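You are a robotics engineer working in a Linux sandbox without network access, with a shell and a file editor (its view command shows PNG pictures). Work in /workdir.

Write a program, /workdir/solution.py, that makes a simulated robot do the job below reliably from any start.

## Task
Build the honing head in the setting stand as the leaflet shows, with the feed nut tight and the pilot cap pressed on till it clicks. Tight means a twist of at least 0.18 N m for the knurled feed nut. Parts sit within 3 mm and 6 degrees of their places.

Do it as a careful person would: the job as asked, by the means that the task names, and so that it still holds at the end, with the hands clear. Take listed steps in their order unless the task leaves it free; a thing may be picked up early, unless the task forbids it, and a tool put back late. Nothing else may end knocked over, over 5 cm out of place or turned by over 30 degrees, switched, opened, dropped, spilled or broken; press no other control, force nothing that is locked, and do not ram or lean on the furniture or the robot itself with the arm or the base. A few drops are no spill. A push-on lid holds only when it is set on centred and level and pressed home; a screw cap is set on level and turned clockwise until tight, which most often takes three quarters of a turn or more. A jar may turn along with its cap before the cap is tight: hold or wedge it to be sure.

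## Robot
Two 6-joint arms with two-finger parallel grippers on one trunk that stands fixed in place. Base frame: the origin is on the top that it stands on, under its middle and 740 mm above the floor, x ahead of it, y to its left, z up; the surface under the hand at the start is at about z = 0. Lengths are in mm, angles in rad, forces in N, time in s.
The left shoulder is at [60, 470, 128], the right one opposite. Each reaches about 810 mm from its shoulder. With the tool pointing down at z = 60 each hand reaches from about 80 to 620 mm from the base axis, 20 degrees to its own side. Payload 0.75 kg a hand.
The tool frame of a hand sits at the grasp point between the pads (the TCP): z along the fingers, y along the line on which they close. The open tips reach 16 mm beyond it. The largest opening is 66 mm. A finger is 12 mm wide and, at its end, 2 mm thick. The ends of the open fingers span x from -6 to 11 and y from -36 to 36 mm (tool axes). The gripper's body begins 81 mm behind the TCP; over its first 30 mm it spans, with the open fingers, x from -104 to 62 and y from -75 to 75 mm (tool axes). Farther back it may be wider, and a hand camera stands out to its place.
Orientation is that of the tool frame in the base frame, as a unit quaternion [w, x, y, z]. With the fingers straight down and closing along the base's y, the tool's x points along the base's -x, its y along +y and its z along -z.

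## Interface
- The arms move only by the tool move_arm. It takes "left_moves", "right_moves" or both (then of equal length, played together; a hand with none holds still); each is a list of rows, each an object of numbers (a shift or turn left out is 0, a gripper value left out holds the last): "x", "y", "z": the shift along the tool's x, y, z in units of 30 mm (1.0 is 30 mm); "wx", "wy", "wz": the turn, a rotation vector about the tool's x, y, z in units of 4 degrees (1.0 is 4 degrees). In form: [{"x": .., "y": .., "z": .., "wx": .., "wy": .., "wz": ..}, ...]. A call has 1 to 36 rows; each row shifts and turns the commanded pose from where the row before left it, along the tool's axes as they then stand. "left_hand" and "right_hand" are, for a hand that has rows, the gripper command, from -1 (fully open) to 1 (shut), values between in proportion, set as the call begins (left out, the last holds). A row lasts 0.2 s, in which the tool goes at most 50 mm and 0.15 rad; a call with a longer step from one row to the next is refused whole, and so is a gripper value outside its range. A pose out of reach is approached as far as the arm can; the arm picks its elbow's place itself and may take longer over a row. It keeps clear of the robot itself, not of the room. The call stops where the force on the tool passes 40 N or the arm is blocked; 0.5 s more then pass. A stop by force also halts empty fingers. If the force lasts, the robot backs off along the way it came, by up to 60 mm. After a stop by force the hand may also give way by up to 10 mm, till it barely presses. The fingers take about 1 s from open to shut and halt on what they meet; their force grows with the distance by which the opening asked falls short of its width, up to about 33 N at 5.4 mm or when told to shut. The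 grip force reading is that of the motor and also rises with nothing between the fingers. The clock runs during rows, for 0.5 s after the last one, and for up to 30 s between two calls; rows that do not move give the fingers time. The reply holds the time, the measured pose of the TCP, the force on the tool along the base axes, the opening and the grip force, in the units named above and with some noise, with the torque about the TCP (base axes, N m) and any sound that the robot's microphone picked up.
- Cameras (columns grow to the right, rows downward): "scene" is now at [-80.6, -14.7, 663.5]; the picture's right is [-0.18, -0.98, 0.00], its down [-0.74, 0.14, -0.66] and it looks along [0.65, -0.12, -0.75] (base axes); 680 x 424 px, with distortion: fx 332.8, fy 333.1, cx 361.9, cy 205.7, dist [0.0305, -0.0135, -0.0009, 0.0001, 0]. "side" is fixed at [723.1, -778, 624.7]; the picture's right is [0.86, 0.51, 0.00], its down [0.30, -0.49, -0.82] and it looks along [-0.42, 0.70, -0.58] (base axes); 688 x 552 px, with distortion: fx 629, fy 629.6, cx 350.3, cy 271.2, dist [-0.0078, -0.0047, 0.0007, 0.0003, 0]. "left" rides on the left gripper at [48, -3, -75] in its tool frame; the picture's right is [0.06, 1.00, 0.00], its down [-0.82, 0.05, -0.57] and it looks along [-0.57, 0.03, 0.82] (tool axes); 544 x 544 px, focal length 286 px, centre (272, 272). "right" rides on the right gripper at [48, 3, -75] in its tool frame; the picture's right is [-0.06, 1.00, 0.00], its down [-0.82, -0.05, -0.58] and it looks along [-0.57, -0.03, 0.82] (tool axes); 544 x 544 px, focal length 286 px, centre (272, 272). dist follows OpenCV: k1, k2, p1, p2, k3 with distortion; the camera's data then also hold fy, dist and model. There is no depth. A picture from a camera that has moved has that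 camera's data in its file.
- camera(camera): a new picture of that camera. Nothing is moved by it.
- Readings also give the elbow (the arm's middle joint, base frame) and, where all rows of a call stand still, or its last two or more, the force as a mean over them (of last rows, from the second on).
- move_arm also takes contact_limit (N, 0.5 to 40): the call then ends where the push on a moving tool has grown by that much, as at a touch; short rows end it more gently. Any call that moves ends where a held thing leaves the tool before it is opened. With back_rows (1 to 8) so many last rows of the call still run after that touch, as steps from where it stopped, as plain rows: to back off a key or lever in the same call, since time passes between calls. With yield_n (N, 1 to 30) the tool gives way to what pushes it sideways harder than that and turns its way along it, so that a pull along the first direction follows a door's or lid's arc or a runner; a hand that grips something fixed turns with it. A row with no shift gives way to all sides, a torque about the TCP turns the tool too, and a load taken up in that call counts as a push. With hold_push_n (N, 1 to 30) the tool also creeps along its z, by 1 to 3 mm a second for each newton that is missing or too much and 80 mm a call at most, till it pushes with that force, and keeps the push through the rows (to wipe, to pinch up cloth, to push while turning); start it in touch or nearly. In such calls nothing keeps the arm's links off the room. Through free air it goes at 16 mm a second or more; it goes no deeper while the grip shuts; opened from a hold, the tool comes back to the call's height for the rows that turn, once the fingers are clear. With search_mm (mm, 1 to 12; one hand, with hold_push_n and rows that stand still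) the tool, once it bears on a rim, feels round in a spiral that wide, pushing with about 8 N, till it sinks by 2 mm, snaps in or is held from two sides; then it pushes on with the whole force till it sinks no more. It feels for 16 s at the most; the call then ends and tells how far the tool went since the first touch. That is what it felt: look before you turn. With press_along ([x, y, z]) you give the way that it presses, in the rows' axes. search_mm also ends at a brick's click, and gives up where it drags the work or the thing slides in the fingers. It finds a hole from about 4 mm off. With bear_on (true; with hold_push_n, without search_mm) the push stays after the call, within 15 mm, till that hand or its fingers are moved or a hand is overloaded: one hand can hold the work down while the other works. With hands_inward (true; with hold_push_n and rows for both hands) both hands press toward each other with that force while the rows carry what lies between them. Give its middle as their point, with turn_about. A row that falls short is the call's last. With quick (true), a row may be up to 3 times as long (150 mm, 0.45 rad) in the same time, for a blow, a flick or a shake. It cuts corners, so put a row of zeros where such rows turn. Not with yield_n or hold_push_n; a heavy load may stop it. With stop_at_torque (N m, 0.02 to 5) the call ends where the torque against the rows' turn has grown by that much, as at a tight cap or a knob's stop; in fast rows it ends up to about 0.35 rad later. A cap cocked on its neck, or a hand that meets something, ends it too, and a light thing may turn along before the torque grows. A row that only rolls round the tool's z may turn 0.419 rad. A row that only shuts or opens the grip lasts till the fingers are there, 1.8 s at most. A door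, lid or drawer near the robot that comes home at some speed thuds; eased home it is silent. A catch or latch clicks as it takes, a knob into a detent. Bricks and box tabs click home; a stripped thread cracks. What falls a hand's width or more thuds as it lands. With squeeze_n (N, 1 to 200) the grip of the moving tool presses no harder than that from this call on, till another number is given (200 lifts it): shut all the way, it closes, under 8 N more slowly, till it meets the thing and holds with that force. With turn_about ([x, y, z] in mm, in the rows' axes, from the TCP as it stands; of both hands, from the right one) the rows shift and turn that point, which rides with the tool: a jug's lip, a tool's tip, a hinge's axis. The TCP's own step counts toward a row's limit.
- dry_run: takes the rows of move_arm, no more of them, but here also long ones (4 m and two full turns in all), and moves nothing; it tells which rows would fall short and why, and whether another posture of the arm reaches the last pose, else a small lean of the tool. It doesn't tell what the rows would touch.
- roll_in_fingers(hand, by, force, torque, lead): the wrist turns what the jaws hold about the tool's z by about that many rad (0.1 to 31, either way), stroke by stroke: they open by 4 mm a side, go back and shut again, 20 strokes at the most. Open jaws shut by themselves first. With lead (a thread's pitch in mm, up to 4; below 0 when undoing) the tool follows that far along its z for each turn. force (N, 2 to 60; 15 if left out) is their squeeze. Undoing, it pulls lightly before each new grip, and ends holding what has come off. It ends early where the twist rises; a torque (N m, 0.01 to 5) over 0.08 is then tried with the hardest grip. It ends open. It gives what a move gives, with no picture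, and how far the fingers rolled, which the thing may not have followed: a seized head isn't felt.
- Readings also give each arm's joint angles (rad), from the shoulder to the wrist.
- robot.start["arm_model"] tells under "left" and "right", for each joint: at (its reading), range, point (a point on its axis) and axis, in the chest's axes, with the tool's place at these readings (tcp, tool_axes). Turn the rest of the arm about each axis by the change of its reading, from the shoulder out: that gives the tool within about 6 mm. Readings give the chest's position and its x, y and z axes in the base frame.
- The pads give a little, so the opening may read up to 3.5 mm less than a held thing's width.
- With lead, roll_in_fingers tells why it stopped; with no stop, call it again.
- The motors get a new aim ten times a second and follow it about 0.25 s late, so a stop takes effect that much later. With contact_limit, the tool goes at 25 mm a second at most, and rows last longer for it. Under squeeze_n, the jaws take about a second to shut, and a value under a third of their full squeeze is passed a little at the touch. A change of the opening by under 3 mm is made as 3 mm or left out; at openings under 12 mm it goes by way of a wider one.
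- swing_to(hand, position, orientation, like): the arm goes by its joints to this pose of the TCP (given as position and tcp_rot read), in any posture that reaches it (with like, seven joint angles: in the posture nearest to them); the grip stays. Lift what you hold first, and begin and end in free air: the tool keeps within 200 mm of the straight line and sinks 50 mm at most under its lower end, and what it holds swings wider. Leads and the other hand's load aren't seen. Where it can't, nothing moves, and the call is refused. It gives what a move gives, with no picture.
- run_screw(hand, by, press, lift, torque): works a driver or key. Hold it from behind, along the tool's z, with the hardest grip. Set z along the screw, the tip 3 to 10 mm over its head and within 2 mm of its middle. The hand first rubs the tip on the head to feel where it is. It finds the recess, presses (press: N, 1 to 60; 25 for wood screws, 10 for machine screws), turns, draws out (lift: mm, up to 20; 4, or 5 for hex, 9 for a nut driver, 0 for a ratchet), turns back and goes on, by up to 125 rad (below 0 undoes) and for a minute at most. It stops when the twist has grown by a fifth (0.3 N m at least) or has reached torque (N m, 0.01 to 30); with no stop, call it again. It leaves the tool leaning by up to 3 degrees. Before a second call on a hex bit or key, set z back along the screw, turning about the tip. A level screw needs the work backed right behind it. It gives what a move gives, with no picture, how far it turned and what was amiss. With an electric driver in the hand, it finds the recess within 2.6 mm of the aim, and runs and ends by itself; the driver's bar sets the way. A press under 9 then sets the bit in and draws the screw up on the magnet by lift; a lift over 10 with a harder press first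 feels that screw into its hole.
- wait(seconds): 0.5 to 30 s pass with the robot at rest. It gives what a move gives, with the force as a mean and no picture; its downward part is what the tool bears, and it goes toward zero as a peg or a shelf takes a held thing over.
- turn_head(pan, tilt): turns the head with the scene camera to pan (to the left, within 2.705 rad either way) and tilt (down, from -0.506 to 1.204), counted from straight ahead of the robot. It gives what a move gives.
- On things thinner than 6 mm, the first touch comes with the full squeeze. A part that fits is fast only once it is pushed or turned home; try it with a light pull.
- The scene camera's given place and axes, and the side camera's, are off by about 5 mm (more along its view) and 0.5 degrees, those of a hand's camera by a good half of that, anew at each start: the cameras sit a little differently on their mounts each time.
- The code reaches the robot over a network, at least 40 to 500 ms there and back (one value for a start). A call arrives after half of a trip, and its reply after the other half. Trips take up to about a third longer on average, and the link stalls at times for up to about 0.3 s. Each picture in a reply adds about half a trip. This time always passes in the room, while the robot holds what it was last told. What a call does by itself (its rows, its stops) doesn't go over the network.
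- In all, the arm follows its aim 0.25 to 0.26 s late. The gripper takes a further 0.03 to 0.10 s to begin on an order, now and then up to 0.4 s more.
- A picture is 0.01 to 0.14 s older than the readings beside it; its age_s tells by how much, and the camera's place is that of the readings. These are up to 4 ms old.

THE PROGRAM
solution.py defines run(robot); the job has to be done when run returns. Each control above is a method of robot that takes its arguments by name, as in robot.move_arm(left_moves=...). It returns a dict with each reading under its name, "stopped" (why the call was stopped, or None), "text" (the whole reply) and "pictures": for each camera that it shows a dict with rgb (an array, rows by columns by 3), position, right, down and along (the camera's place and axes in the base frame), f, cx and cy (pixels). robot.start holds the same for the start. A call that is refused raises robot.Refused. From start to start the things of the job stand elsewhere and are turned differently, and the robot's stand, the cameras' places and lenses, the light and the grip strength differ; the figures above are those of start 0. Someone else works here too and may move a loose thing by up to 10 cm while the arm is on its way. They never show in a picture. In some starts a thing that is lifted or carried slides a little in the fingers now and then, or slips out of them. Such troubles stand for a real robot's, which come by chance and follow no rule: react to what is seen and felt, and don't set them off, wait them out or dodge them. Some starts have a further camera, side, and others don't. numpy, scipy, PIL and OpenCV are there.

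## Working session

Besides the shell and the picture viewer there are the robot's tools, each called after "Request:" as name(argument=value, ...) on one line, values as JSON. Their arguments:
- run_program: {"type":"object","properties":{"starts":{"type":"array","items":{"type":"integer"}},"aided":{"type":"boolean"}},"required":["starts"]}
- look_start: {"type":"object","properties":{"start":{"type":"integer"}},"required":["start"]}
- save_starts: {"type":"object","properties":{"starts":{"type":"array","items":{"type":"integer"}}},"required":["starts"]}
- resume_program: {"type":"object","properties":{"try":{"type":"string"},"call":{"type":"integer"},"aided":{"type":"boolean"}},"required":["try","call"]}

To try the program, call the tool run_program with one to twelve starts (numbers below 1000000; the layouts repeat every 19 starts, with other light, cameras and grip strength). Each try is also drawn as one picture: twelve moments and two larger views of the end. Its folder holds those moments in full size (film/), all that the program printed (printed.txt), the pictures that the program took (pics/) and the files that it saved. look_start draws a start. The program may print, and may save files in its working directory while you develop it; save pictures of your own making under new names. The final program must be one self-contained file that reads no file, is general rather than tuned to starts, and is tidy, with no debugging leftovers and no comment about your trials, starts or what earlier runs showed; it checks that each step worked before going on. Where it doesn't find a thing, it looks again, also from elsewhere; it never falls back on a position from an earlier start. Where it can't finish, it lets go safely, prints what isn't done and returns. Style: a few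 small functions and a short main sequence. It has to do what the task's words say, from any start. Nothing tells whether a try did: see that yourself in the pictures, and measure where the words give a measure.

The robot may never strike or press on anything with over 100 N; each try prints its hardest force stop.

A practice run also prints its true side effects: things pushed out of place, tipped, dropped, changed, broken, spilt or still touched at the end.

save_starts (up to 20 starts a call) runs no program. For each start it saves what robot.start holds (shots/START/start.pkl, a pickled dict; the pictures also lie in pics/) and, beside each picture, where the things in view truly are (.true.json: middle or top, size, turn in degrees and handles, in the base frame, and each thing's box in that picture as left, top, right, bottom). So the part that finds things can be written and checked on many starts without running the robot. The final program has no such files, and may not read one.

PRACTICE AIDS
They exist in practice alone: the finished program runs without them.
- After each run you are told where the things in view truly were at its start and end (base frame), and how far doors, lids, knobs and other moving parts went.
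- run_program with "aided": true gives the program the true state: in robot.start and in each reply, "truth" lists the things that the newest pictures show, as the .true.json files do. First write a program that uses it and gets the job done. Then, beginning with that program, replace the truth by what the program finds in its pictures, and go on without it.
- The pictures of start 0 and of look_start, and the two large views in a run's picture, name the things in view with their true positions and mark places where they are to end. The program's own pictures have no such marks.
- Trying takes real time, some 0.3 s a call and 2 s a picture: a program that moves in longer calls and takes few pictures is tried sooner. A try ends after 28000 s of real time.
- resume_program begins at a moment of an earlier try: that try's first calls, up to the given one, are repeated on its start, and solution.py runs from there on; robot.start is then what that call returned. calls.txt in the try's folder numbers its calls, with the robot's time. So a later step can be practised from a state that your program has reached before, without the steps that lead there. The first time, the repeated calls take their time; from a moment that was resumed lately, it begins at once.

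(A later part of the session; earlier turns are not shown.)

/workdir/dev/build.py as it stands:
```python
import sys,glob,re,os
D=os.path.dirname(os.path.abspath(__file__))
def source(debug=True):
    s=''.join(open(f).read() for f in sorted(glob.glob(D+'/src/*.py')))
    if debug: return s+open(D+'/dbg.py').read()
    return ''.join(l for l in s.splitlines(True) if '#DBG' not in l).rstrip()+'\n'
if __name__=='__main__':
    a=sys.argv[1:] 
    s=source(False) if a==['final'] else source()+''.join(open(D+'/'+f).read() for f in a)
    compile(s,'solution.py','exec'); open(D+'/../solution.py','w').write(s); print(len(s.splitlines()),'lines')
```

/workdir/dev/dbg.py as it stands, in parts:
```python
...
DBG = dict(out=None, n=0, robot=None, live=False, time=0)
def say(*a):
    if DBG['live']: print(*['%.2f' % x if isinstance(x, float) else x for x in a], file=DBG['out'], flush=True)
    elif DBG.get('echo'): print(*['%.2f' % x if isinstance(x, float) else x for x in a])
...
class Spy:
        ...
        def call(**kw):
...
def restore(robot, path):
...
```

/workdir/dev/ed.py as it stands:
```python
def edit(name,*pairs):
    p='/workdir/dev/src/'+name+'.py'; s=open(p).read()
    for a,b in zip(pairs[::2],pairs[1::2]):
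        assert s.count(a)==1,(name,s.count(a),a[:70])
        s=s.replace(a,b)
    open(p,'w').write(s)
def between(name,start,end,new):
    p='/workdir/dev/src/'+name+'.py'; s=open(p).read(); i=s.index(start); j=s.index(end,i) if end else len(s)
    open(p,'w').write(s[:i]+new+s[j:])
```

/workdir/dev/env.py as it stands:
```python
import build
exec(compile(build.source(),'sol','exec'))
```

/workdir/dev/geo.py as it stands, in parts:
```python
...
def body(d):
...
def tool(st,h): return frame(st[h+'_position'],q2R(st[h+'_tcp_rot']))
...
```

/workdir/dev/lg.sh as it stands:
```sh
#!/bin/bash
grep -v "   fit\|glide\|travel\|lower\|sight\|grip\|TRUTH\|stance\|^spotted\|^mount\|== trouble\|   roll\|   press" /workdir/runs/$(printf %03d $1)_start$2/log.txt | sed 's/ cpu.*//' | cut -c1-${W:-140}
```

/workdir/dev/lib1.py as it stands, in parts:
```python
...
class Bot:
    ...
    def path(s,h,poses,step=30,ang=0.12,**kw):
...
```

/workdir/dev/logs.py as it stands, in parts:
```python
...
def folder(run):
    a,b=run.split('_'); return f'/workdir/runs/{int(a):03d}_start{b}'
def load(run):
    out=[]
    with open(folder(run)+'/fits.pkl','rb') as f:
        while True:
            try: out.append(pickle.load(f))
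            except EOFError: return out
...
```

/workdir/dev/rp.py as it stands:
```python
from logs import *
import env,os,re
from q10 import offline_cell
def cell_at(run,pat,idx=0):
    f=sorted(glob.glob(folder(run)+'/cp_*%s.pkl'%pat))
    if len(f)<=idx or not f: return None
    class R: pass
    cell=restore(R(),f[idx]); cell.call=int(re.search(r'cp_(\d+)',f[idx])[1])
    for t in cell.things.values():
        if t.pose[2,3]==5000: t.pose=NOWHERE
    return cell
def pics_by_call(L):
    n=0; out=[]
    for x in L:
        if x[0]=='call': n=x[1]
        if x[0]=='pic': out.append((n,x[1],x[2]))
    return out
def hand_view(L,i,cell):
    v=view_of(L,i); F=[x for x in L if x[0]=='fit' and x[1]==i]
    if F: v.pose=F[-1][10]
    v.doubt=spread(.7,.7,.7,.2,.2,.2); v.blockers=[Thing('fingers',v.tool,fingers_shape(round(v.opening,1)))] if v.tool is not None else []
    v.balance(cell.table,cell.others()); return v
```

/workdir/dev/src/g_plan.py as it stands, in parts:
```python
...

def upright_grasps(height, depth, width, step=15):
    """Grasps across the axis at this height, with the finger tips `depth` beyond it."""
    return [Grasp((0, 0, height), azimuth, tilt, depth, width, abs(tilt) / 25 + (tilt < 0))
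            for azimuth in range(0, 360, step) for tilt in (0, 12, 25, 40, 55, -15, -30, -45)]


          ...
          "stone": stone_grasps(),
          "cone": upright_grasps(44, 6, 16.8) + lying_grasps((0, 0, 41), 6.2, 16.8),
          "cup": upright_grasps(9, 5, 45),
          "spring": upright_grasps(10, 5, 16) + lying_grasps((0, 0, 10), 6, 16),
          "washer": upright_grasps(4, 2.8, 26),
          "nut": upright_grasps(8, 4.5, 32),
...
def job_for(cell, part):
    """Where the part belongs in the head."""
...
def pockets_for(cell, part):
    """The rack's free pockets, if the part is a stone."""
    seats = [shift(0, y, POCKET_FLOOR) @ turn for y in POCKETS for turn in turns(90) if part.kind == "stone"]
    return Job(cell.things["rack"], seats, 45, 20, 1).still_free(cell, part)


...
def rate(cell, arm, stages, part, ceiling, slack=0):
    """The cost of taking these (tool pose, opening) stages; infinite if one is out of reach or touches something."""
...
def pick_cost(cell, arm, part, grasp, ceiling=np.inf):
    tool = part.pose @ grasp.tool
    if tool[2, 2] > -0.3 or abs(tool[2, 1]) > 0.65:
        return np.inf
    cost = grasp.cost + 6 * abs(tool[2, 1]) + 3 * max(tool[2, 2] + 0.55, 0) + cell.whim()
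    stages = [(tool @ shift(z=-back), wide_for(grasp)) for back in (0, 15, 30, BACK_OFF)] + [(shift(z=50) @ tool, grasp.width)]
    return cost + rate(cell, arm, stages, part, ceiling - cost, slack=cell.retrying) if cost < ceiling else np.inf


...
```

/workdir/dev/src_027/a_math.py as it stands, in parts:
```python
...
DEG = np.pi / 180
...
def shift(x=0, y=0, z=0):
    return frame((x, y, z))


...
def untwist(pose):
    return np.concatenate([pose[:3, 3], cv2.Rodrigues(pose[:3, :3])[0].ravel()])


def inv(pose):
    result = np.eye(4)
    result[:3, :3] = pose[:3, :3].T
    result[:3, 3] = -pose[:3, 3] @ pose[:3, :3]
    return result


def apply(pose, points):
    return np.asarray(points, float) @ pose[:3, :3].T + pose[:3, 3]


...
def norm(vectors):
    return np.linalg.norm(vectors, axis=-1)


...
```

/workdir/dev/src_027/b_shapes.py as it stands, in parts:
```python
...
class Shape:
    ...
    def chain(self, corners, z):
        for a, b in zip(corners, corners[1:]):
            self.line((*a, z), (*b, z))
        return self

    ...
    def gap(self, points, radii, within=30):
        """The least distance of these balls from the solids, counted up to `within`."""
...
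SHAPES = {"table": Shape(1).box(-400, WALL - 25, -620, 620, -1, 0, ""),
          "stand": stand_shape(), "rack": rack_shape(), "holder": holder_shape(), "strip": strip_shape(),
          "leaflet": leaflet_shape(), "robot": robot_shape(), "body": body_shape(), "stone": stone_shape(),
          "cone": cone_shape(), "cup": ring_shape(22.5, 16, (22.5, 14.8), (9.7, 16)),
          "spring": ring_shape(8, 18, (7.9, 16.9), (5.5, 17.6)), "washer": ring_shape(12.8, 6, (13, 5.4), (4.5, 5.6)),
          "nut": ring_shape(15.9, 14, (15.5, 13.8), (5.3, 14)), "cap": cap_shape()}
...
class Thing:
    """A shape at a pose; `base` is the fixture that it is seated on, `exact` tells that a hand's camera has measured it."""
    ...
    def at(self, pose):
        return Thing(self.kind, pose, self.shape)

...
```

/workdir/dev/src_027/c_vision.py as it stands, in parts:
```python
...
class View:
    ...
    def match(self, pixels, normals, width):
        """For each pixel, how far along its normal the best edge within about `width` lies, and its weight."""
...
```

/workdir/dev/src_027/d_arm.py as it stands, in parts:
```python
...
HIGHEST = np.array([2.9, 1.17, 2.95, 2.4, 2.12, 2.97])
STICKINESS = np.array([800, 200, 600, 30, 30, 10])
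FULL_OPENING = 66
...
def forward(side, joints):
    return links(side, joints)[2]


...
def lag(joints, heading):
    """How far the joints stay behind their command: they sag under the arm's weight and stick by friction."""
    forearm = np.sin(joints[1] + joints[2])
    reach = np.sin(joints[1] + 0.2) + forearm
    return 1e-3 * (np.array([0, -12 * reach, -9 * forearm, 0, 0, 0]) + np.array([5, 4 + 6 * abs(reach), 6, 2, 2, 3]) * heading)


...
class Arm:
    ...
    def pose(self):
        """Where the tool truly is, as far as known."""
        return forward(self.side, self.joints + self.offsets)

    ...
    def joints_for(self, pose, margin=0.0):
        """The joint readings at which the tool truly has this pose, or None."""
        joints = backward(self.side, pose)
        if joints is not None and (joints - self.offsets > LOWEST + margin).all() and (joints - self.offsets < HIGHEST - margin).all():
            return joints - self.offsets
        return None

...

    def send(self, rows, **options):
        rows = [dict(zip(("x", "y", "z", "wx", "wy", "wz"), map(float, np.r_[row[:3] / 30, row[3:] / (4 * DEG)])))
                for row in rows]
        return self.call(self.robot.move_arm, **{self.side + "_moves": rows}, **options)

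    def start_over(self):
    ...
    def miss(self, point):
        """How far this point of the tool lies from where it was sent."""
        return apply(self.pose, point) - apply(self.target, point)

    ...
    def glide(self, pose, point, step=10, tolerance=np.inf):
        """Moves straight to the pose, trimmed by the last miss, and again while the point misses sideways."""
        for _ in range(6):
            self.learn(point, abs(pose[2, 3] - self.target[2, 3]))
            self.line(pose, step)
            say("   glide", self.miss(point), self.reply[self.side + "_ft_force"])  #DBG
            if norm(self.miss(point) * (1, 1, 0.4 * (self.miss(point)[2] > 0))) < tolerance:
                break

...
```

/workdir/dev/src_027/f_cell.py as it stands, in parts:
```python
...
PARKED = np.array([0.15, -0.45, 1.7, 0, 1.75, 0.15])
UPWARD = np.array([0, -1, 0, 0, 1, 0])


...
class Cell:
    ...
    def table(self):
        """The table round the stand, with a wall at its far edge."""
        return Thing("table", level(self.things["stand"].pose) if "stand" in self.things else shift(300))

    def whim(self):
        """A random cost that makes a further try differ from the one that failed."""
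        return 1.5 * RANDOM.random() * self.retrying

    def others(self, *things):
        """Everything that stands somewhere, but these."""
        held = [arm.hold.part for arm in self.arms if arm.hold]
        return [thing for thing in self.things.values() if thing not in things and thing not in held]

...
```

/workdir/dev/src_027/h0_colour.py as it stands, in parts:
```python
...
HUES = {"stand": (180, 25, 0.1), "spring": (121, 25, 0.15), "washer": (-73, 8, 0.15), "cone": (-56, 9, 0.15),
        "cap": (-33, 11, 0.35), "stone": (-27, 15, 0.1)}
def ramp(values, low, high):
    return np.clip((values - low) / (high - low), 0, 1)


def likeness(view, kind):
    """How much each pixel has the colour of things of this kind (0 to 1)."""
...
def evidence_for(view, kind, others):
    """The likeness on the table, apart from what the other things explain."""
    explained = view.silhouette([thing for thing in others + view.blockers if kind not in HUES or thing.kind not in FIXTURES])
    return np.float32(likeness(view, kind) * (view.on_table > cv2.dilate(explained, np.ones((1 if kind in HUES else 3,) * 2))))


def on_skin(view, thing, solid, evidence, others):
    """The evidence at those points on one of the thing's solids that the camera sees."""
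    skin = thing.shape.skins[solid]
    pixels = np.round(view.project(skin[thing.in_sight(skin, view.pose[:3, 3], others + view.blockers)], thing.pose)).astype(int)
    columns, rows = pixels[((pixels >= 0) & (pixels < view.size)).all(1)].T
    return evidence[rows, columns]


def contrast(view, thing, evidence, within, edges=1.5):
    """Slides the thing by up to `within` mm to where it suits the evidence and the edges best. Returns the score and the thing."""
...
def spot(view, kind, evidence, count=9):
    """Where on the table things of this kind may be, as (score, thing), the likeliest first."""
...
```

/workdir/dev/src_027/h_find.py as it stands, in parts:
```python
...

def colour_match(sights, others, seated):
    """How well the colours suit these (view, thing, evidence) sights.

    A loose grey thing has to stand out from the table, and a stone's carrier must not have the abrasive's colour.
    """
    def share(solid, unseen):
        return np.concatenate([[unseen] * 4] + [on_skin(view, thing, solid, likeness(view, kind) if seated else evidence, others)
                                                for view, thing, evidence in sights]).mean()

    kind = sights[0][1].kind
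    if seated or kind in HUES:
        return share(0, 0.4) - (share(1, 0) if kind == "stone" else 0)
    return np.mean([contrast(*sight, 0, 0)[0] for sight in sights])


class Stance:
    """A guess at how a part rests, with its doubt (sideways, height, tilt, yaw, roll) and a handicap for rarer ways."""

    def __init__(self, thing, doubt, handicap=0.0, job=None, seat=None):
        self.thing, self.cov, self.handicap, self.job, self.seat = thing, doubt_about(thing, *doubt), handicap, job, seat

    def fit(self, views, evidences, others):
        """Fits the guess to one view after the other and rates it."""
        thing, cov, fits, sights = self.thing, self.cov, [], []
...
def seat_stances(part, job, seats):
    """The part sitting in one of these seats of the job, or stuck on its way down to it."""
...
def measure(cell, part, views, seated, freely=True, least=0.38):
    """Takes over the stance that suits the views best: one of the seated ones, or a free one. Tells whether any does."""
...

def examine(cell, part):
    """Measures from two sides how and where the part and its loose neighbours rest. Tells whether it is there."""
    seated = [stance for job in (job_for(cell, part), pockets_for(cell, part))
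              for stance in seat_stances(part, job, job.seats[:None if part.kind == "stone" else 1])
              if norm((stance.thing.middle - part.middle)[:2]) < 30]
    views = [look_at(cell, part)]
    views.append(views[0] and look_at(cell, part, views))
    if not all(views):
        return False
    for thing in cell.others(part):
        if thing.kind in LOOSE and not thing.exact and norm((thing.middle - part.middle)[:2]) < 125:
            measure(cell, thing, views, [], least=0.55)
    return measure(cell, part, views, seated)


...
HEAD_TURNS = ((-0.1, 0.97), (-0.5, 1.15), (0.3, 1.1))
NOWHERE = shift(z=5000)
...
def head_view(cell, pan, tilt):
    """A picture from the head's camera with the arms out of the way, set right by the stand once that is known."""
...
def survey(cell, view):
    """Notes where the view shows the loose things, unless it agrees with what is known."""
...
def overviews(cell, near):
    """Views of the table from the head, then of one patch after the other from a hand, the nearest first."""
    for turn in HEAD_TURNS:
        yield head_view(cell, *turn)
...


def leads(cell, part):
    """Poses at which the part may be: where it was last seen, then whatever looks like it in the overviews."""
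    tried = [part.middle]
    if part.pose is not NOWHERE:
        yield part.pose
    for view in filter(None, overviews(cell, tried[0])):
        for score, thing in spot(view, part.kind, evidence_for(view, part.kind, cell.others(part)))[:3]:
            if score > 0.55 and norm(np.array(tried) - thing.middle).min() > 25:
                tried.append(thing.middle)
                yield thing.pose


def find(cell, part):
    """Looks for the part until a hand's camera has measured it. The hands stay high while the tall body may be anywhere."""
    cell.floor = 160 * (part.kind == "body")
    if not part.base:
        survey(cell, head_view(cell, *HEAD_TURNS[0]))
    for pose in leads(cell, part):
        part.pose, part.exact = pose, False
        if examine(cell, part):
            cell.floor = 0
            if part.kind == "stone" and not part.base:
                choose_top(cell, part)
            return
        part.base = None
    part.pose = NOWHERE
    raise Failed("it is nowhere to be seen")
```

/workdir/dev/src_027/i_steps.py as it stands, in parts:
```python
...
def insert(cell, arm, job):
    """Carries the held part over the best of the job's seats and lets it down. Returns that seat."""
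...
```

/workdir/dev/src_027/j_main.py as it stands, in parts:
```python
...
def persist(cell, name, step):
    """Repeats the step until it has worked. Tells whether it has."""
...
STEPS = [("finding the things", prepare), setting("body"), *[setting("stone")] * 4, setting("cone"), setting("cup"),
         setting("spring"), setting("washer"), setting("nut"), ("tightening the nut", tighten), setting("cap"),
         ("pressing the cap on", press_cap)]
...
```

```bash
cd /workdir/dev; ./lg.sh 27 118 | sed -n '/setting in the body/,/setting in the cone/p' | cut -c1-200 | grep -v "^measured \(cap\|spring\|nut\|cup\|washer\)"; for s in 121 123; do echo; ./lg.sh 27 $s | grep -B6 -A8 "TROUBLE it cannot"; done
```

```text
== setting in the body | call 59 t 116.50
measured stone 0.74 [188.47 165.42  37.04] [-0.01 -0.    1.  ] rack
grasp stone left 1.62 [ 0.62  0.   -0.78] 11.80 to body
   confirm 0.75 0.71
== stone picked | call 73 t 147.00
measured stone 0.74 [218.53 -32.14  79.24] [-0.   -0.01  1.  ] stand
== setting in the stone | call 90 t 173.20
measured stone 0.80 [188.6  214.99  36.89] [-0.01 -0.01  1.  ] rack
grasp stone left 2.06 [-0.61  0.01 -0.79] 11.80 to body
   confirm 0.78 0.40
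== stone picked | call 104 t 201.40
   >> 105 move_arm heard: thud | stopped in row 5 (left hand): the held thing left the tool; the commanded pose is now the measured one
== TROUBLE stopped in row 5 (left hand): the held thing left the tool; the commanded pose is now the measured one | call 105 t 205.00
measured stone 0.69 [235.52 243.37   5.92] [0.56 0.83 0.09] None
grasp stone left 3.57 [-0.31 -0.57 -0.77] 11.80 to body
   confirm 0.68 0.40
   SLIPPED [-2.7  -0.18 -1.26  0.22  2.65  0.03] 0.62 0.68
== stone picked | call 125 t 249.60
   SLIPPED [ 0.41  0.23 -0.78  0.13  1.98 -0.06] 0.85 0.84
measured stone 0.76 [218.56 -67.16  79.11] [-0.  0.  1.] stand
== setting in the stone | call 149 t 285.80
measured stone 0.74 [188.79 114.92  36.85] [-0.01  0.01  1.  ] rack
grasp stone left 2.54 [ 0.63  0.01 -0.78] 11.80 to body
   confirm 0.75 0.71
== stone picked | call 163 t 312.70
measured stone 0.70 [201.1  -49.9   79.04] [ 0. -0.  1.] stand
== setting in the stone | call 182 t 338.90
measured stone 0.82 [187.41 265.37  36.62] [-0.09  0.02  1.  ] rack
grasp stone left 2.79 [-0.54 -0.   -0.84] 11.80 to body
   confirm 0.83 0.40
== stone picked | call 196 t 365.60
measured stone 0.71 [236.12 -49.55  79.02] [-0. -0.  1.] stand
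== setting in the stone | call 214 t 395.30
measured cone 0.81 [  46.72 -350.4    25.  ] [ 0. -0.  1.] None
grasp cone right 3.51 [ 0.07 -0.25 -0.97] 16.80 to body
   confirm 0.61 0.86
   >> 228 move_arm right hand out of reach, approached as far as the arm can: row 2 (row 2: the arm would meet the robot's body; short by 7.
== TROUBLE the right arm did not get where it was sent | call 229 t 422.60
measured cone 0.66 [  46.94 -351.17   24.99] [0. 0. 1.] None
grasp cone right 4.43 [-0.   -0.26 -0.97] 16.80 to body
   confirm 0.56 0.32
   >> 245 move_arm right hand out of reach, approached as far as the arm can: row 2 (row 2: the arm would meet the robot's body; short by 3.
== TROUBLE the right arm did not get where it was sent | call 246 t 449.50
measured cone 0.74 [  46.6  -350.85   25.  ] [-0. -0.  1.] None
grasp cone right 3.61 [ 0.   -0.26 -0.97] 16.80 to body
   confirm 0.54 0.33
== cone picked | call 267 t 484.00
== again | call 291 t 517.50
measured cone 0.74 [218.65 -49.83  94.54] [-0. -0.  1.] stand
== setting in the cone | call 300 t 536.90

measured stone 0.73 [ 351.31 -104.18   79.14] [0.01 0.01 1.  ] stand
== setting in the stone | call 135 t 240.90
measured stone 0.81 [342.14 210.95  37.07] [-0.01  0.01  1.  ] rack
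grasp stone left 3.45 [-0.61 -0.01 -0.8 ] 11.80 to body
   confirm 0.75 0.40
== stone picked | call 151 t 273.20
== TROUBLE it cannot be set in as it is held | call 151 t 273.20
measured stone 0.83 [340.87  60.13  37.21] [0.   0.01 1.  ] rack
grasp stone right 3.04 [ 0.61 -0.01 -0.79] 11.80 to body
   confirm 0.79 0.40
== stone picked | call 184 t 325.60
measured stone 0.76 [ 386.29 -104.69   79.02] [0. 0. 1.] stand
== setting in the stone | call 202 t 348.60
measured stone 0.87 [341.63 160.66  37.04] [-0.  0.  1.] rack
grasp stone left 3.61 [-0.61 -0.01 -0.79] 11.80 to body

measured stone 0.81 [ 354.69 -102.24   78.96] [ 0.01 -0.    1.  ] stand
== setting in the stone | call 138 t 212.70
measured stone 0.84 [343.67 213.5   36.97] [-0.01  0.01  1.  ] rack
grasp stone left 3.39 [-0.61 -0.   -0.79] 11.80 to body
   confirm 0.76 0.40
== stone picked | call 154 t 241.20
== TROUBLE it cannot be set in as it is held | call 154 t 241.20
measured stone 0.84 [342.87  63.87  37.1 ] [0.04 0.   1.  ] rack
grasp stone right 2.86 [ 0.58 -0.01 -0.81] 11.80 to body
   confirm 0.77 0.40
== stone picked | call 181 t 283.20
measured stone 0.69 [ 389.34 -101.56   78.86] [0. 0. 1.] stand
== setting in the stone | call 199 t 304.40
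measured stone 0.89 [342.81 163.89  37.01] [-0.  0.  1.] rack
grasp stone left 3.48 [-0.61 -0.   -0.79] 11.80 to body
```

```bash
cd /workdir/dev; cat x_dry.py; head -c 1800 ../runs/026_start118/printed.txt; grep -h "would meet" ../runs/027_start118/log.txt | cut -c1-420; cat ../runs/026_start118/log.txt | grep dry_run | head -5 | cut -c1-400
```

```text
def run(robot):
    robot = Spy(robot); cell = Cell(robot); out = []
    rng = np.random.default_rng(int(robot.start['right_position'][0] * 10))
    arm = cell.arms[1]
    cell.arms[0].swing(PARKED)
    home = np.array([1.0, 0.1, 1.6, 0, 1.4, 0.0]); arm.swing(home)
    start = forward('right', arm.aim)
    n = 0
    while n < 330:
        centre = np.array([60, -470, 0]) if n % 3 else np.array([0, 0, 0])
        b = rng.uniform(-0.6, 2.2) if n % 3 else rng.uniform(-1.9, 0.6)
        way = np.array([np.cos(b), np.sin(b), 0])
        z = rng.choice([20, 45, 70, 100, 140])
        turn = pointing(rng.uniform(0, 2 * np.pi), rng.choice([0, 12, 25, 40, -15, -30, 55]) * DEG)
        poses = [shift(*(centre + way * r + (0, 0, z))) @ turn for r in (250, 160, 130, 100, 70, 40)]
        js = [arm.joints_for(p, 0.03) for p in poses]
        if any(j is None for j in js[:4]) or np.abs(js[0] - home).max() > 2.4 or abs(js[0][3]) > 1.3 or np.abs(js[3] - js[0]).max() > 1.2: continue
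        via = [forward('right', j) for j in np.linspace(arm.aim, js[0] + 0.2 * UPWARD, 9)[1:]]
        chain = [start] + via + poses
        rows = [untwist(inv(a) @ b) for a, b in zip(chain, chain[1:])]
        rows = [dict(zip(("x", "y", "z", "wx", "wy", "wz"), map(float, np.r_[row[:3] / 30, row[3:] / (4 * DEG)]))) for row in rows]
        try: text = robot.r.dry_run(right_moves=rows)['text']
        except robot.Refused as e: text = 'REFUSED ' + str(e)
        out.append((poses, js, text)); n += 1
    pickle.dump(out, open('dry.pkl', 'wb'))
    print(out[0][2][:300])
every row is in reach
   >> 228 move_arm right hand out of reach, approached as far as the arm can: row 2 (row 2: the arm would meet the robot's body; short by 7.0 mm and 0.0 rad)
   >> 245 move_arm right hand out of reach, approached as far as the arm can: row 2 (row 2: the arm would meet the robot's body; short by 3.0 mm and 0.0 rad)
```

```bash
cd /workdir/runs; for d in 027_start*; do echo "$d F=$(grep 'grip 0 ' $d/log.txt | head -3 | awk '{printf "%s ", $4}') blocked $(grep -c BLOCKED $d/log.txt) again $(grep -c '== again' $d/log.txt)"; awk '/^grasp/{k=$2} /SLIPPED/{print "     ", k, $0}' $d/log.txt; done
```

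```text
027_start115 F=28.10 27.90 27.40  blocked 0 again 0
      stone    SLIPPED [ 0.63  0.22  0.63  0.26 -0.98 -0.15] 0.86 0.86
027_start116 F=27.30 28.10 27.90  blocked 1 again 0
027_start117 F=33.20 33.60 33.10  blocked 0 again 1
      stone    SLIPPED [-1.85 -0.22 -0.61 -0.14  2.24 -0.07] 0.83 0.89
027_start118 F=22.10 22.00 21.80  blocked 0 again 1
      stone    SLIPPED [-2.7  -0.18 -1.26  0.22  2.65  0.03] 0.62 0.68
      stone    SLIPPED [ 0.41  0.23 -0.78  0.13  1.98 -0.06] 0.85 0.84
027_start120 F=31.70 31.80 31.70  blocked 0 again 0
      body    SLIPPED [-0.06 -0.7  -5.23 -0.38 -0.12  0.54] 0.38 0.64
      stone    SLIPPED [ 1.07  0.01 -1.15  0.07 -0.52 -0.  ] 0.80 0.85
027_start121 F=24.50 25.40 25.10  blocked 0 again 0
      spring    SLIPPED [ 0.79  1.02 -0.95  1.67 -0.98 -0.03] 0.42 0.50
027_start123 F=32.10 32.00 32.10  blocked 0 again 1
      nut    SLIPPED [-0.13 -0.08 -0.95 -0.87  1.42 -0.01] 0.49 0.58
027_start125 F=24.80 25.00 25.30  blocked 0 again 0
027_start127 F=26.00 26.20 25.90  blocked 2 again 0
      stone    SLIPPED [-3.16  0.31  3.32  0.27  2.43 -0.07] 0.88 0.88
      stone    SLIPPED [ 3.94  0.24 -3.29  0.27 -3.15 -0.07] 0.75 0.86
027_start130 F=32.20 31.70 31.50  blocked 0 again 0
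027_start132 F=21.40 21.50 21.60  blocked 0 again 0
      stone    SLIPPED [-1.96 -0.32 -0.7  -0.15  2.14 -0.06] 0.86 0.87
027_start133 F=33.20 33.30 33.30  blocked 0 again 1
      stone    SLIPPED [ 0.31  0.02  0.73  0.15 -0.71  0.11] 0.86 0.85
```

```bash
cd /workdir/dev; cat > w2.py <<'EOF'
from logs import *
L=load('27_115')
for x in L:
    if x[0]=='call' and x[1] in (323,324,325,326,327,328,359,360,361,362,363,364,381,382,383,384,385):
        r=x[4]; kw=x[3]; print(x[1],x[2],len(kw.get('right_moves',[])),r['time'],r['right_position'],r['right_opening'],r['right_grasp_force'],r['right_ft_force'],r.get('heard'))
print([p for p in pics_by_call(L) if 318<p[0]<390])
EOF
OMP_NUM_THREADS=1 python3 w2.py; sed -n '864,874p;945,960p' ../runs/027_start115/log.txt | cut -c1-140
```

```text
323 move_arm 2 499.5 [353.1, -397.8, 33.8] 24.5 28.5 [-0.7, 0.5, 3.1] None
324 move_arm 2 500.5 [352.3, -398.6, 46.1] 24.5 28.0 [0.1, -0.3, -4.1] None
325 move_arm 3 501.7 [351.6, -399.2, 85.4] 24.5 28.0 [-0.7, -0.1, -3.0] None
327 move_arm 14 506.0 [268.8, -94.3, 220.8] 0.0 22.4 [1.2, 3.2, 0.6] thud, thud
328 move_arm 0 507.2 [268.8, -94.3, 220.8] 0.0 21.9 [1.3, 2.6, 0.6] None
359 move_arm 3 559.3 [-99.6, -92.4, 22.2] 24.5 27.9 [0.7, 0.2, -3.3] None
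360 move_arm 3 560.5 [-99.1, -91.8, 62.1] 24.5 28.5 [1.0, 0.8, -3.6] None
362 move_arm 9 563.3 [-99.4, -88.7, 193.5] 24.5 28.1 [0.9, 0.9, -2.9] None
363 move_arm 21 567.7 [107.1, -113.8, 287.9] 0.0 19.4 [0.6, -1.8, -0.5] thud
364 move_arm 0 568.9 [107.1, -113.8, 287.9] 0.0 18.8 [-1.1, -1.5, -0.6] None
381 move_arm 2 594.6 [82.0, -130.1, 17.4] 24.5 28.3 [0.2, 1.1, 9.5] None
382 move_arm 3 595.8 [81.3, -130.6, 28.8] 24.5 28.5 [-0.6, 0.7, -4.4] None
383 move_arm 3 597.0 [82.7, -130.9, 69.1] 24.5 28.1 [-0.6, 0.1, -4.5] None
385 move_arm 12 600.6 [273.1, -88.2, 213.6] 24.5 28.7 [-1.7, -3.0, -0.4] None
   glide [ 1.71  0.44 -0.12] [0.7, 0.3, 2.1]
   glide [ 0.73 -0.45 -0.27] [1.0, -0.1, 2.7]
   glide [-0.18  0.42  0.3 ] [0.8, 0.3, 2.2]
   grip 0 24.50 28.50
   fit #76 washer 0.75 111 [-0.03 -0.07  0.2 ] [-0.01  0.02 -0.  ]
   fit #76 washer 0.75 111 [-0.24 -0.12  0.57] [-0.14  0.55 -0.  ]
== washer picked | call 326 t 501.70 cpu 91.40 MB 196
   TRUTH washer [([347.0, -400.0, 73.0], -90.0, 1)]
   travel right 14 [ 1.1   0.24  1.31 -0.08  1.56  0.08]
   >> 327 move_arm heard: thud, thud | stopped in row 13 (right hand): the held thing left the tool; the commanded pose is now the measured 
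== TROUBLE stopped in row 13 (right hand): the held thing left the tool; the commanded pose is now the measured one | call 327 t 506.00 cpu 
   glide [-1.05  0.04  0.62] [-0.3, 0.8, 2.5]
   glide [-0.1   0.05 -0.19] [0.1, 1.3, 2.9]
   glide [-0.08  0.65  3.38] [0.0, 1.1, 13.2]
   glide [-0.02  0.63  3.32] [1.1, -2.6, 12.1]
   glide [-0.08  0.59  3.38] [1.1, -1.1, 19.5]
   glide [0.03 0.6  3.39] [2.2, -3.3, 21.2]
   glide [-0.    0.62  3.41] [3.2, -5.5, 23.3]
   glide [0.   0.72 3.41] [3.5, -7.3, 23.7]
   grip 0 24.50 27.60
   fit #84 washer 0.56 102 [-1.08  0.87  0.43] [0.1  0.04 0.01]
   fit #84 washer 0.56 107 [-1.28  0.7   1.22] [ 0.73  1.55 -0.01]
== washer picked | call 362 t 563.30 cpu 97.77 MB 227
   TRUTH washer [([-91.0, -105.0, 175.0], 29.0, 1)]
   travel right 21 [ 1.1   0.24  1.3  -0.07  1.57  0.07]
   >> 363 move_arm heard: thud | stopped in row 15 (right hand): the held thing left the tool; the commanded pose is now the measured one
== TROUBLE stopped in row 15 (right hand): the held thing left the tool; the commanded pose is now the measured one | call 363 t 567.70 cpu Traceback (most recent call last):
  File "/workdir/dev/w2.py", line 6, in <module>
    print([p for p in pics_by_call(L) if 318<p[0]<390])
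                      ^^^^^^^^^^^^
NameError: name 'pics_by_call' is not defined
```

```bash
cd /workdir/dev; cat > w3.py <<'EOF'
from rp import *
import re
def items(run):
    out=[]; last=[]
    for l in open(folder(run)+'/log.txt'):
        m=re.match(r'   fit #(\d+) stone',l)
        if m and int(m[1]) not in last: last=(last+[int(m[1])])[-2:]
        if l.startswith('measured stone'):
            a=l.replace('[',' ').replace(']',' ').split(); out.append((list(last),float(a[2]),np.array(a[3:6],float),a[-1]))
    return out
for run in sys.argv[1:]:
    L=load(run); cell=cell_at(run,'body')
    for ids,score,mid,base in items(run):
        s='%s %s %.2f %s %s'%(run,ids,score,mid,base)
        for i in ids[-1:] if base=='stand' else ids:
            F=[x for x in L if x[0]=='fit' and x[1]==i and x[2][0]=='stone']
            f=min(F,key=lambda f:norm(apply(f[6],SHAPES['stone'].middle)-mid)-3*f[8]); v=hand_view(L,i,cell); th=Thing('stone',f[6]); others=[Thing(*o) for o in f[4]]
            red,green,blue=cv2.split(v.tones); tint=red-green+0.03+1j*(blue-green-0.06)
            a=on_skin(v,th,0,likeness(v,'stone'),others); 
            c=lambda im: np.r_[on_skin(v,th,1,im,others),on_skin(v,th,2,im,others)]
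            g=c(green); t=c(tint)
            s+=' | abr %3d %.2f car %3d g %.1f tint %.2f %.2f dark %.2f stand %.2f'%(len(a),a.mean() if len(a) else 0,len(g),np.median(g),np.median(t.real),np.median(t.imag),c(likeness(v,'cup')).mean(),c(likeness(v,'stand')).mean()) if len(g) else ' | -'
        print(s)
EOF
OMP_NUM_THREADS=1 python3 w3.py 27_117 27_118 27_127 25_115 2>&1 | cut -c1-210
```

```text
27_117 [20, 21] 0.79 [243.23 109.52  36.94] rack | abr  85 0.66 car  61 g -1.2 tint -0.00 0.10 dark 0.85 stand 0.00 | abr 101 0.56 car 102 g -1.7 tint -0.01 0.10 dark 0.89 stand 0.01
27_117 [25, 26] 0.76 [ 270.25 -138.64   79.66] stand | abr  92 0.72 car  34 g -1.6 tint -0.01 0.10 dark 1.00 stand 0.00
27_117 [27, 28] 0.82 [244.41 159.79  36.73] rack | abr  86 0.67 car  61 g -1.3 tint 0.01 0.07 dark 0.81 stand 0.00 | abr  84 0.73 car  59 g -1.6 tint 0.03 0.05 dark 0.82 stand 0.01
27_117 [32, 33] 0.58 [ 269.75 -173.44  110.81] None | abr   0 0.00 car  81 g -1.3 tint 0.03 0.02 dark 0.67 stand 0.00 | abr   0 0.00 car  21 g -0.2 tint 0.02 -0.05 dark 0.05 stand 0.00
27_117 [42, 43] 0.66 [ 309.57 -182.03   21.65] None | abr   0 0.00 car 157 g -0.7 tint -0.21 0.01 dark 0.18 stand 0.81 | abr   0 0.00 car 159 g -0.7 tint -0.23 0.01 dark 0.11 stand 0.80
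27_117 [46, 47] 0.53 [ 302.72 -148.93   23.6 ] None | abr   0 0.00 car  15 g -0.6 tint -0.15 0.01 dark 0.31 stand 0.44 | abr   0 0.00 car  33 g -0.5 tint -0.24 -0.01 dark 0.07 stand 0.68
27_117 [68, 69] 0.63 [256.31  57.27  56.97] None | abr   0 0.00 car 136 g -0.3 tint -0.02 0.09 dark 0.01 stand 0.00 | abr   0 0.00 car 167 g -0.2 tint -0.03 0.09 dark 0.05 stand 0.00
27_117 [79, 80] 0.62 [ 310.14 -131.74   21.65] None | abr   0 0.00 car 164 g -0.5 tint -0.21 0.01 dark 0.02 stand 0.81 | abr   0 0.00 car 141 g -0.6 tint -0.25 0.01 dark 0.03 stand 0.79
27_117 [94, 95] 0.64 [ 309.48 -131.86   21.64] None | abr   0 0.00 car 142 g -0.6 tint -0.24 0.00 dark 0.05 stand 0.81 | abr   0 0.00 car 137 g -0.6 tint -0.25 0.00 dark 0.02 stand 0.80
27_117 [145, 146] 0.56 [ 311.3  -181.05   21.69] None | abr   0 0.00 car 169 g -0.6 tint -0.17 0.02 dark 0.09 stand 0.61 | abr   2 0.00 car 161 g -0.7 tint -0.24 0.01 dark 0.12 stand 0.84
27_117 [164, 165] 0.69 [226.21  18.73  31.64] None | abr   0 0.00 car 154 g -0.2 tint -0.03 0.09 dark 0.00 stand 0.00 | abr   0 0.00 car 164 g -0.3 tint -0.03 0.09 dark 0.00 stand 0.00
27_118 [20, 21] 0.74 [188.47 165.42  37.04] rack | abr  76 0.33 car  90 g -1.2 tint 0.00 0.09 dark 0.93 stand 0.00 | abr  85 0.63 car  59 g -1.6 tint 0.03 0.04 dark 0.81 stand 0.00
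27_118 [25, 26] 0.74 [218.53 -32.14  79.24] stand | abr  79 0.77 car  33 g -1.6 tint 0.01 0.07 dark 1.00 stand 0.00
27_118 [27, 28] 0.80 [188.6  214.99  36.89] rack | abr  87 0.68 car  61 g -1.3 tint 0.02 0.08 dark 0.78 stand 0.00 | abr  84 0.70 car  59 g -1.7 tint 0.03 0.05 dark 0.77 stand 0.01
27_118 [32, 33] 0.69 [235.52 243.37   5.92] None | abr   0 0.00 car 164 g -1.0 tint -0.01 0.13 dark 0.74 stand 0.00 | abr   0 0.00 car 167 g -0.8 tint -0.01 0.13 dark 0.39 stand 0.00
27_118 [37, 38] 0.76 [218.56 -67.16  79.11] stand | abr   0 0.00 car   4 g -0.4 tint 0.02 -0.04 dark 0.10 stand 0.00
27_118 [39, 40] 0.74 [188.79 114.92  36.85] rack | abr  87 0.64 car  89 g -1.6 tint 0.03 -0.03 dark 0.62 stand 0.00 | abr  52 0.46 car 126 g -1.4 tint -0.01 0.13 dark 0.91 stand 0.00
27_118 [44, 45] 0.70 [201.1  -49.9   79.04] stand | abr  93 0.74 car  33 g -1.6 tint 0.03 0.05 dark 1.00 stand 0.00
27_118 [46, 47] 0.82 [187.41 265.37  36.62] rack | abr  85 0.69 car  59 g -1.1 tint 0.02 0.08 dark 0.78 stand 0.00 | abr  73 0.72 car 142 g -1.0 tint -0.02 0.07 dark 0.54 stand 0.00
27_118 [51, 52] 0.71 [236.12 -49.55  79.02] stand | abr   0 0.00 car   4 g -0.6 tint 0.03 -0.04 dark 0.29 stand 0.00
27_127 [20, 21] 0.74 [237.57 166.86  37.19] rack | abr  62 0.32 car  73 g -1.2 tint -0.01 0.10 dark 0.88 stand 0.00 | abr  92 0.64 car  90 g -1.7 tint 0.00 0.08 dark 0.67 stand 0.00
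27_127 [25, 26] 0.74 [267.71 -81.18  79.29] stand | abr  91 0.69 car  33 g -1.6 tint 0.01 0.04 dark 1.00 stand 0.00
27_127 [27, 28] 0.72 [237.75 216.57  36.92] rack | abr  98 0.62 car  79 g -1.3 tint 0.02 0.04 dark 0.77 stand 0.00 | abr  86 0.85 car  57 g -1.7 tint 0.04 -0.02 dark 0.70 stand 0.00
27_127 [38, 39] 0.59 [ 267.26 -115.91   79.2 ] stand | abr   0 0.00 car   6 g -0.2 tint 0.03 -0.06 dark 0.01 stand 0.00
27_127 [40, 41] 0.78 [237.61  66.88  37.03] rack | abr  81 0.70 car 112 g -1.4 tint 0.01 0.03 dark 0.63 stand 0.01 | abr  84 0.55 car  65 g -1.1 tint 0.02 0.08 dark 0.70 stand 0.00
27_127 [45, 46] 0.89 [284.75 -98.86  78.9 ] stand | abr  84 0.79 car  34 g -1.7 tint 0.04 0.06 dark 0.99 stand 0.00
27_127 [47, 48] 0.74 [237.26 116.46  37.03] rack | abr  55 0.38 car 117 g -1.3 tint -0.02 0.13 dark 0.92 stand 0.00 | abr  82 0.69 car 104 g -1.4 tint -0.02 0.10 dark 0.66 stand 0.00
27_127 [52, 53] 0.70 [249.5  -98.58  78.9 ] stand | abr  43 0.71 car  32 g -1.7 tint 0.01 0.08 dark 0.97 stand 0.00
25_115 [20, 21] 0.88 [234.31 169.42  37.16] rack | abr  98 0.73 car  64 g -1.5 tint 0.02 0.08 dark 0.77 stand 0.00 | abr  84 0.72 car  59 g -1.7 tint 0.01 0.07 dark 0.82 stand 0.00
25_115 [25, 26] 0.68 [265.17 -78.42  79.42] stand | abr  90 0.76 car  34 g -1.8 tint 0.01 0.11 dark 1.00 stand 0.00
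25_115 [27, 28] 0.94 [234.08 218.82  37.05] rack | abr  87 0.70 car  61 g -1.3 tint -0.02 0.08 dark 0.84 stand 0.01 | abr 112 0.84 car  71 g -1.4 tint 0.03 0.02 dark 0.63 stand 0.00
25_115 [32, 33] 0.78 [ 265.22 -113.66   79.31] stand | abr   0 0.00 car   7 g -0.9 tint 0.01 -0.01 dark 0.59 stand 0.00
25_115 [34, 35] 0.91 [234.6   68.47  37.21] rack | abr  87 0.66 car  61 g -1.4 tint -0.01 0.09 dark 0.82 stand 0.00 | abr 114 0.83 car  73 g -1.4 tint 0.03 0.01 dark 0.71 stand 0.00
25_115 [57, 58] 0.62 [335.   -94.95  11.37] None | abr  44 0.80 car 161 g -1.6 tint -0.00 0.11 dark 0.90 stand 0.11 | abr   0 0.00 car 174 g -1.1 tint -0.01 0.13 dark 0.74 stand 0.01
25_115 [60, 61] 0.57 [335.25 -94.03  10.79] None | abr  44 0.80 car 162 g -1.6 tint -0.03 0.15 dark 0.89 stand 0.09 | abr  44 0.80 car 162 g -1.6 tint 0.01 0.11 dark 0.91 stand 0.09
25_115 [63, 64] 0.55 [335.61 -94.68  10.18] None | abr  37 0.77 car 157 g -1.6 tint -0.00 0.10 dark 0.86 stand 0.08 | abr  45 0.71 car 156 g -1.7 tint -0.03 0.14 dark 0.92 stand 0.07
25_115 [66, 67] 0.54 [335.01 -94.61  10.5 ] None | abr  44 0.78 car 161 g -1.6 tint -0.00 0.11 dark 0.88 stand 0.10 | abr  35 0.74 car 157 g -1.7 tint -0.02 0.14 dark 0.92 stand 0.08
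25_115 [69, 70] 0.48 [335.06 -94.83  10.17] None | abr  36 0.80 car 156 g -1.6 tint -0.00 0.10 dark 0.87 stand 0.11 | abr  51 0.75 car 161 g -1.6 tint -0.03 0.15 dark 0.94 stand 0.06
25_115 [72, 73] 0.50 [335.03 -94.8   10.57] None | abr  44 0.74 car 162 g -1.6 tint 0.01 0.11 dark 0.89 stand 0.09 | abr  51 0.87 car 159 g -1.6 tint -0.03 0.17 dark 0.91 stand 0.08
25_115 [75, 76] 0.61 [335.31 -94.58  10.52] None | abr  49 0.84 car 157 g -1.6 tint -0.03 0.16 dark 0.93 stand 0.06 | abr  43 0.79 car 154 g -1.5 tint -0.00 0.14 dark 0.88 stand 0.06
25_115 [78, 79] 0.54 [335.2  -94.67  10.8 ] None | abr  43 0.80 car 162 g -1.6 tint 0.00 0.11 dark 0.89 stand 0.10 | abr  48 0.87 car 156 g -1.1 tint -0.02 0.12 dark 0.78 stand 0.03
25_115 [81, 82] 0.58 [335.42 -94.23  10.31] None | abr  51 0.82 car 158 g -1.6 tint -0.03 0.16 dark 0.93 stand 0.06 | abr  43 0.80 car 154 g -1.6 tint -0.01 0.15 dark 0.91 stand 0.05
```

```bash
cd /workdir/dev; python3 - <<'EOF'
import pickle,collections,re
D=pickle.load(open('../runs/026_start118/dry.pkl','rb'))
c=collections.Counter(re.sub(r'[\d.]+','N',t)[:260] for _,_,t in D)
for k,v in c.most_common(8): print(v,k)
print([t for _,_,t in D if 'meet' in t][:3])
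EOF
```

```text
90 right hand would fall short: row N, N, N, N (row N: the arm would meet the robot's body; short by N mm and N rad; no clear posture reaches the last pose from here)
73 right hand would fall short: row N, N, N, N, N (row N: the arm would meet the robot's body; short by N mm and N rad; no clear posture reaches the last pose from here)
52 right hand would fall short: row N, N (row N: the arm would meet the robot's body; short by N mm and N rad; no clear posture reaches the last pose from here)
45 right hand would fall short: row N, N, N (row N: the arm would meet the robot's body; short by N mm and N rad; no clear posture reaches the last pose from here)
40 right hand would fall short: row N (row N: the arm would meet the robot's body; short by N mm and N rad; no clear posture reaches the last pose from here)
10 every row is in reach
5 right hand would fall short: row N (row N: the arm would meet the robot's body; short by N mm and N rad; no clear posture reaches the last pose from here; it does with the tool turned by [-N, N, N] rad about the base axes)
3 right hand would fall short: row N, N, N (row N: the arm would meet the robot's body; short by N mm and N rad; no clear posture reaches the last pose from here; it does with the tool turned by [N, N, N] rad about the base axes)
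["right hand would fall short: row 14 (row 14: the arm would meet the robot's body; short by 32.0 mm and 0.0 rad; no clear posture reaches the last pose from here)", "right hand would fall short: row 12, 13, 14 (row 12: the arm would meet the robot's body; short by 29.0 mm and 0.0 rad; no clear posture reaches the last pose from here)", "right hand would fall short: row 12, 13, 14 (row 12: the arm would meet the robot's body; short by 15.0 mm and 0.0 rad; no clear posture reaches the last pose from here)"]
```

```bash
cd /workdir/dev; cat > /tmp/e3.py <<'EOF'
import sys; sys.path.insert(0,'/workdir/dev')
from ed import *
between('h_find','def colour_match(','class Stance','''def colour_match(sights, others, seated):
    """How well the colours suit these (view, thing, evidence) sights.

    A loose grey thing has to stand out from the table. A stone's carrier is dark and has not the abrasive's colour.
    """
    def share(solid, images, unseen):
        return np.concatenate([unseen] + [on_skin(view, thing, solid, image, others)
                                          for (view, thing, _), image in zip(sights, images)]).mean()

    kind = sights[0][1].kind
    if not seated and kind not in HUES:
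        return np.mean([contrast(*sight, 0, 0)[0] for sight in sights])
    coloured = [likeness(view, kind) if seated else evidence for view, _, evidence in sights]
    if kind != "stone":
        return share(0, coloured, [0.4] * 4)
    dark = [ramp(view.tones[..., 1], -0.4, -0.85) * (1 - likeness(view, "stand")) for view, _, _ in sights]
    return min(share(0, coloured, [0.4] * 4), share(1, dark, [0.6] * 8)) - share(1, coloured, [0] * 4)


''')
edit('h_find','''def examine(cell, part):
    """Measures from two sides how and where the part and its loose neighbours rest. Tells whether it is there."""
    seated = [stance for job in (job_for(cell, part), pockets_for(cell, part))
              for stance in seat_stances(part, job, job.seats[:None if part.kind == "stone" else 1])
              if norm((stance.thing.middle - part.middle)[:2]) < 30]
''','''def seats_near(cell, part):
    """The part's stances in the seats near which it is thought to be."""
    return [stance for job in (job_for(cell, part), pockets_for(cell, part))
            for stance in seat_stances(part, job, job.seats[:None if part.kind == "stone" else 1])
            if norm((stance.thing.middle - part.middle)[:2]) < 30]


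def examine(cell, part):
    """Measures from two sides how and where the part and its loose neighbours rest. Tells whether it is there."""
''','return measure(cell, part, views, seated)\n','return measure(cell, part, views, seats_near(cell, part))\n')
between('h_find','def leads(','def find(','''def leads(cell, part):
    """Poses at which the part may be: where the head now sees it, where it was last, then whatever looks like it."""
    last = part.at(part.pose)
    if last.pose is NOWHERE or not seats_near(cell, part):
        survey(cell, head_view(cell, *HEAD_TURNS[0]))
    spotted = (thing for view in filter(None, overviews(cell, last.middle))
               for score, thing in spot(view, part.kind, evidence_for(view, part.kind, cell.others(part)))[:3] if score > 0.55)
    tried = [part.at(NOWHERE)]
    for thing in itertools.chain([part.at(part.pose), last], spotted):
        if all(norm(thing.middle - old.middle) > 25 for old in tried):
            tried.append(thing)
            yield thing.pose


''')
edit('h_find','''    if not part.base:
        survey(cell, head_view(cell, *HEAD_TURNS[0]))
''','')
edit('d_arm','''    def send(self, rows, **options):
        rows = [dict(zip(("x", "y", "z", "wx", "wy", "wz"), map(float, np.r_[row[:3] / 30, row[3:] / (4 * DEG)])))
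                for row in rows]
        return self.call(self.robot.move_arm, **{self.side + "_moves": rows}, **options)
''','''    def moves(self, rows):
        return {self.side + "_moves": [dict(zip(("x", "y", "z", "wx", "wy", "wz"), map(float, np.r_[row[:3] / 30, row[3:] / (4 * DEG)])))
                                       for row in rows]}

    def send(self, rows, **options):
        return self.call(self.robot.move_arm, **self.moves(rows), **options)

    def may_go(self, joints, margin):
        """Asks the robot whether it would come down to these readings, or as far beside them, without meeting its own body."""
        poses = [forward(self.side, each) for each in np.linspace(self.aim, joints + 0.2 * UPWARD, 10)]
        poses += [shift(*margin * np.array(way)) @ forward(self.side, joints + lag(joints, 0)) for way in ((1, 0), (0, 1), (-1, 0), (0, -1))]
        short = self.robot.dry_run(**self.moves([untwist(inv(a) @ b) for a, b in zip(poses, poses[1:])]))["text"].split("(")[0]
        say("   may_go", short)  #DBG
        return not any(str(row) in short for row in range(10, 14))
''','''STICKINESS = ''','''UPWARD = np.array([0, -1, 0, 0, 1, 0])
STICKINESS = ''',
'''            if norm(self.miss(point) * (1, 1, 0.4 * (self.miss(point)[2] > 0))) < tolerance:
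''','''            if norm(self.miss(point) * (1, 1, 0.4 * (self.miss(point)[2] > 0))) < tolerance or self.push > 11:
''','''        """Moves straight to the pose, trimmed by the last miss, and again while the point misses sideways."""''',
'''        """Moves straight to the pose, trimmed by the last miss, and again while the point misses and bears on nothing."""''')
edit('f_cell','UPWARD = np.array([0, -1, 0, 0, 1, 0])\n','')
edit('g_plan','''    return cost + rate(cell, arm, stages, part, ceiling - cost, slack=cell.retrying) if cost < ceiling else np.inf
''','''    cost += rate(cell, arm, stages, part, ceiling - cost, slack=cell.retrying) if cost < ceiling else 0
    near_robot = SHAPES["robot"].gap(tool[None, :3, 3], np.zeros(1), 50) < 50
    return np.inf if cost >= ceiling or near_robot and not arm.may_go(arm.joints_for(tool, -1), 5 - 3 * cell.whim()) else cost
''','''def upright_grasps(height, depth, width, step=15):''','''def upright_grasps(height, depth, width, step=15, cost=0):''',
'abs(tilt) / 25 + (tilt < 0))','cost + abs(tilt) / 25 + (tilt < 0))',
'''"cone": upright_grasps(44, 6, 16.8) + ''','''"cone": upright_grasps(39, 6, 16.8) + upright_grasps(45, 5, 16.8, cost=1) + ''',
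'''"washer": upright_grasps(4, 2.8, 26),''','''"washer": upright_grasps(3, 10, 24.6) + upright_grasps(4, 2.8, 26, cost=1),''')
EOF
python3 /tmp/e3.py; cat q10.py | head -20; cat > x7.py <<'EOF'

def run(robot):
    import glob
    robot = Spy(robot); cell = restore(robot, glob.glob('/workdir/runs/027_start118/cp_214*')[0])
    for t in cell.things.values():
        if t.pose[2, 3] == 5000: t.pose = NOWHERE
    for name, step in STEPS[6:10]:
        if not persist(cell, name, step): break
EOF
python3 build.py x7.py; sed -n '213,216p' ../runs/027_start118/calls.txt
```

```text
from env import *
import json
def offline_cell(n):
    st=pickle.load(open(f'/workdir/shots/{n}/start.pkl','rb'))
    class R: start=st
    cell=Cell(R); return cell
exec(open('truthcell.py').read())
def all_truth(n):
    import glob
    out=[]
    for f in glob.glob(f'/workdir/shots/{n}/pics/*.true.json'):
        for t in json.load(open(f))['things']:
            if not any(o['name']==t['name'] and o['centre']==t['centre'] for o in out): out.append(t)
    return out
if __name__=='__main__':
  for n in (0,6,1,11,17,3,2,16):
    cell=offline_cell(n); tr=all_truth(n); T=cell.things
    rack=np.mean([t['centre'] for t in tr if 'stone' in t['name']],0)*[1,1,0]
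    T['rack']=Thing('rack',shift(*rack)); T['stand']=Thing('stand',shift(rack[0]+30,rack[1]-240)); T['holder']=Thing('holder',shift(rack[0]+110,100))
    for t in tr:
1984 lines
213 395.3 s move_arm
214 395.6 s camera
215 401.2 s move_arm
216 402.5 s turn_head
```

Request:
resume_program(try="027_start118", call=214, aided=true)

```text
start 118: the program crashed; ended at 1500 s after 3385 calls; force stops 0; side effects: none; picture: runs/028_start118/film.png
truly, at the start (base frame, mm): head body middle [96.0, -14.0, 78.0], turned -129.0 degrees; honing stone middle [190.0, 265.0, 37.0], turned 180.0 degrees; honing stone middle [190.0, 215.0, 37.0], turned 180.0 degrees; honing stone middle [190.0, 165.0, 37.0], turned 180.0 degrees; honing stone middle [190.0, 115.0, 37.0], turned 180.0 degrees; expander cone middle [49.0, -351.0, 25.0], turned -1.0 degrees; retaining cup middle [292.0, 27.0, 8.0], turned -114.0 degrees; feed spring middle [161.0, -79.0, 9.0], turned 65.0 degrees; thrust washer middle [300.0, -350.0, 21.0], turned -90.0 degrees; knurled feed nut middle [233.0, -373.0, 7.0], turned 135.0 degrees; pilot cap middle [154.0, -150.0, 9.0], turned 46.0 degrees; leaflet middle [483.0, -57.0, 133.0], turned -87.0 degrees
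truly, at the end (base frame, mm): head body middle [220.0, -50.0, 94.0], turned -180.0 degrees; honing stone middle [237.0, -50.0, 79.0], turned 0.0 degrees; honing stone middle [220.0, -68.0, 79.0], turned -90.0 degrees; honing stone middle [219.0, -32.0, 79.0], turned 91.0 degrees; honing stone middle [202.0, -50.0, 79.0], turned -180.0 degrees; expander cone middle [49.0, -351.0, 25.0], turned -1.0 degrees; retaining cup middle [292.0, 27.0, 8.0], turned -114.0 degrees; feed spring middle [161.0, -79.0, 9.0], turned 65.0 degrees; thrust washer middle [300.0, -350.0, 21.0], turned -90.0 degrees; knurled feed nut middle [233.0, -373.0, 7.0], turned 135.0 degrees; pilot cap middle [154.0, -150.0, 9.0], turned 46.0 degrees
setting in the cone: no grasp fits it
setting in the cone: the right arm did not get where it was sent
setting in the cone: no grasp fits it
TIME
```

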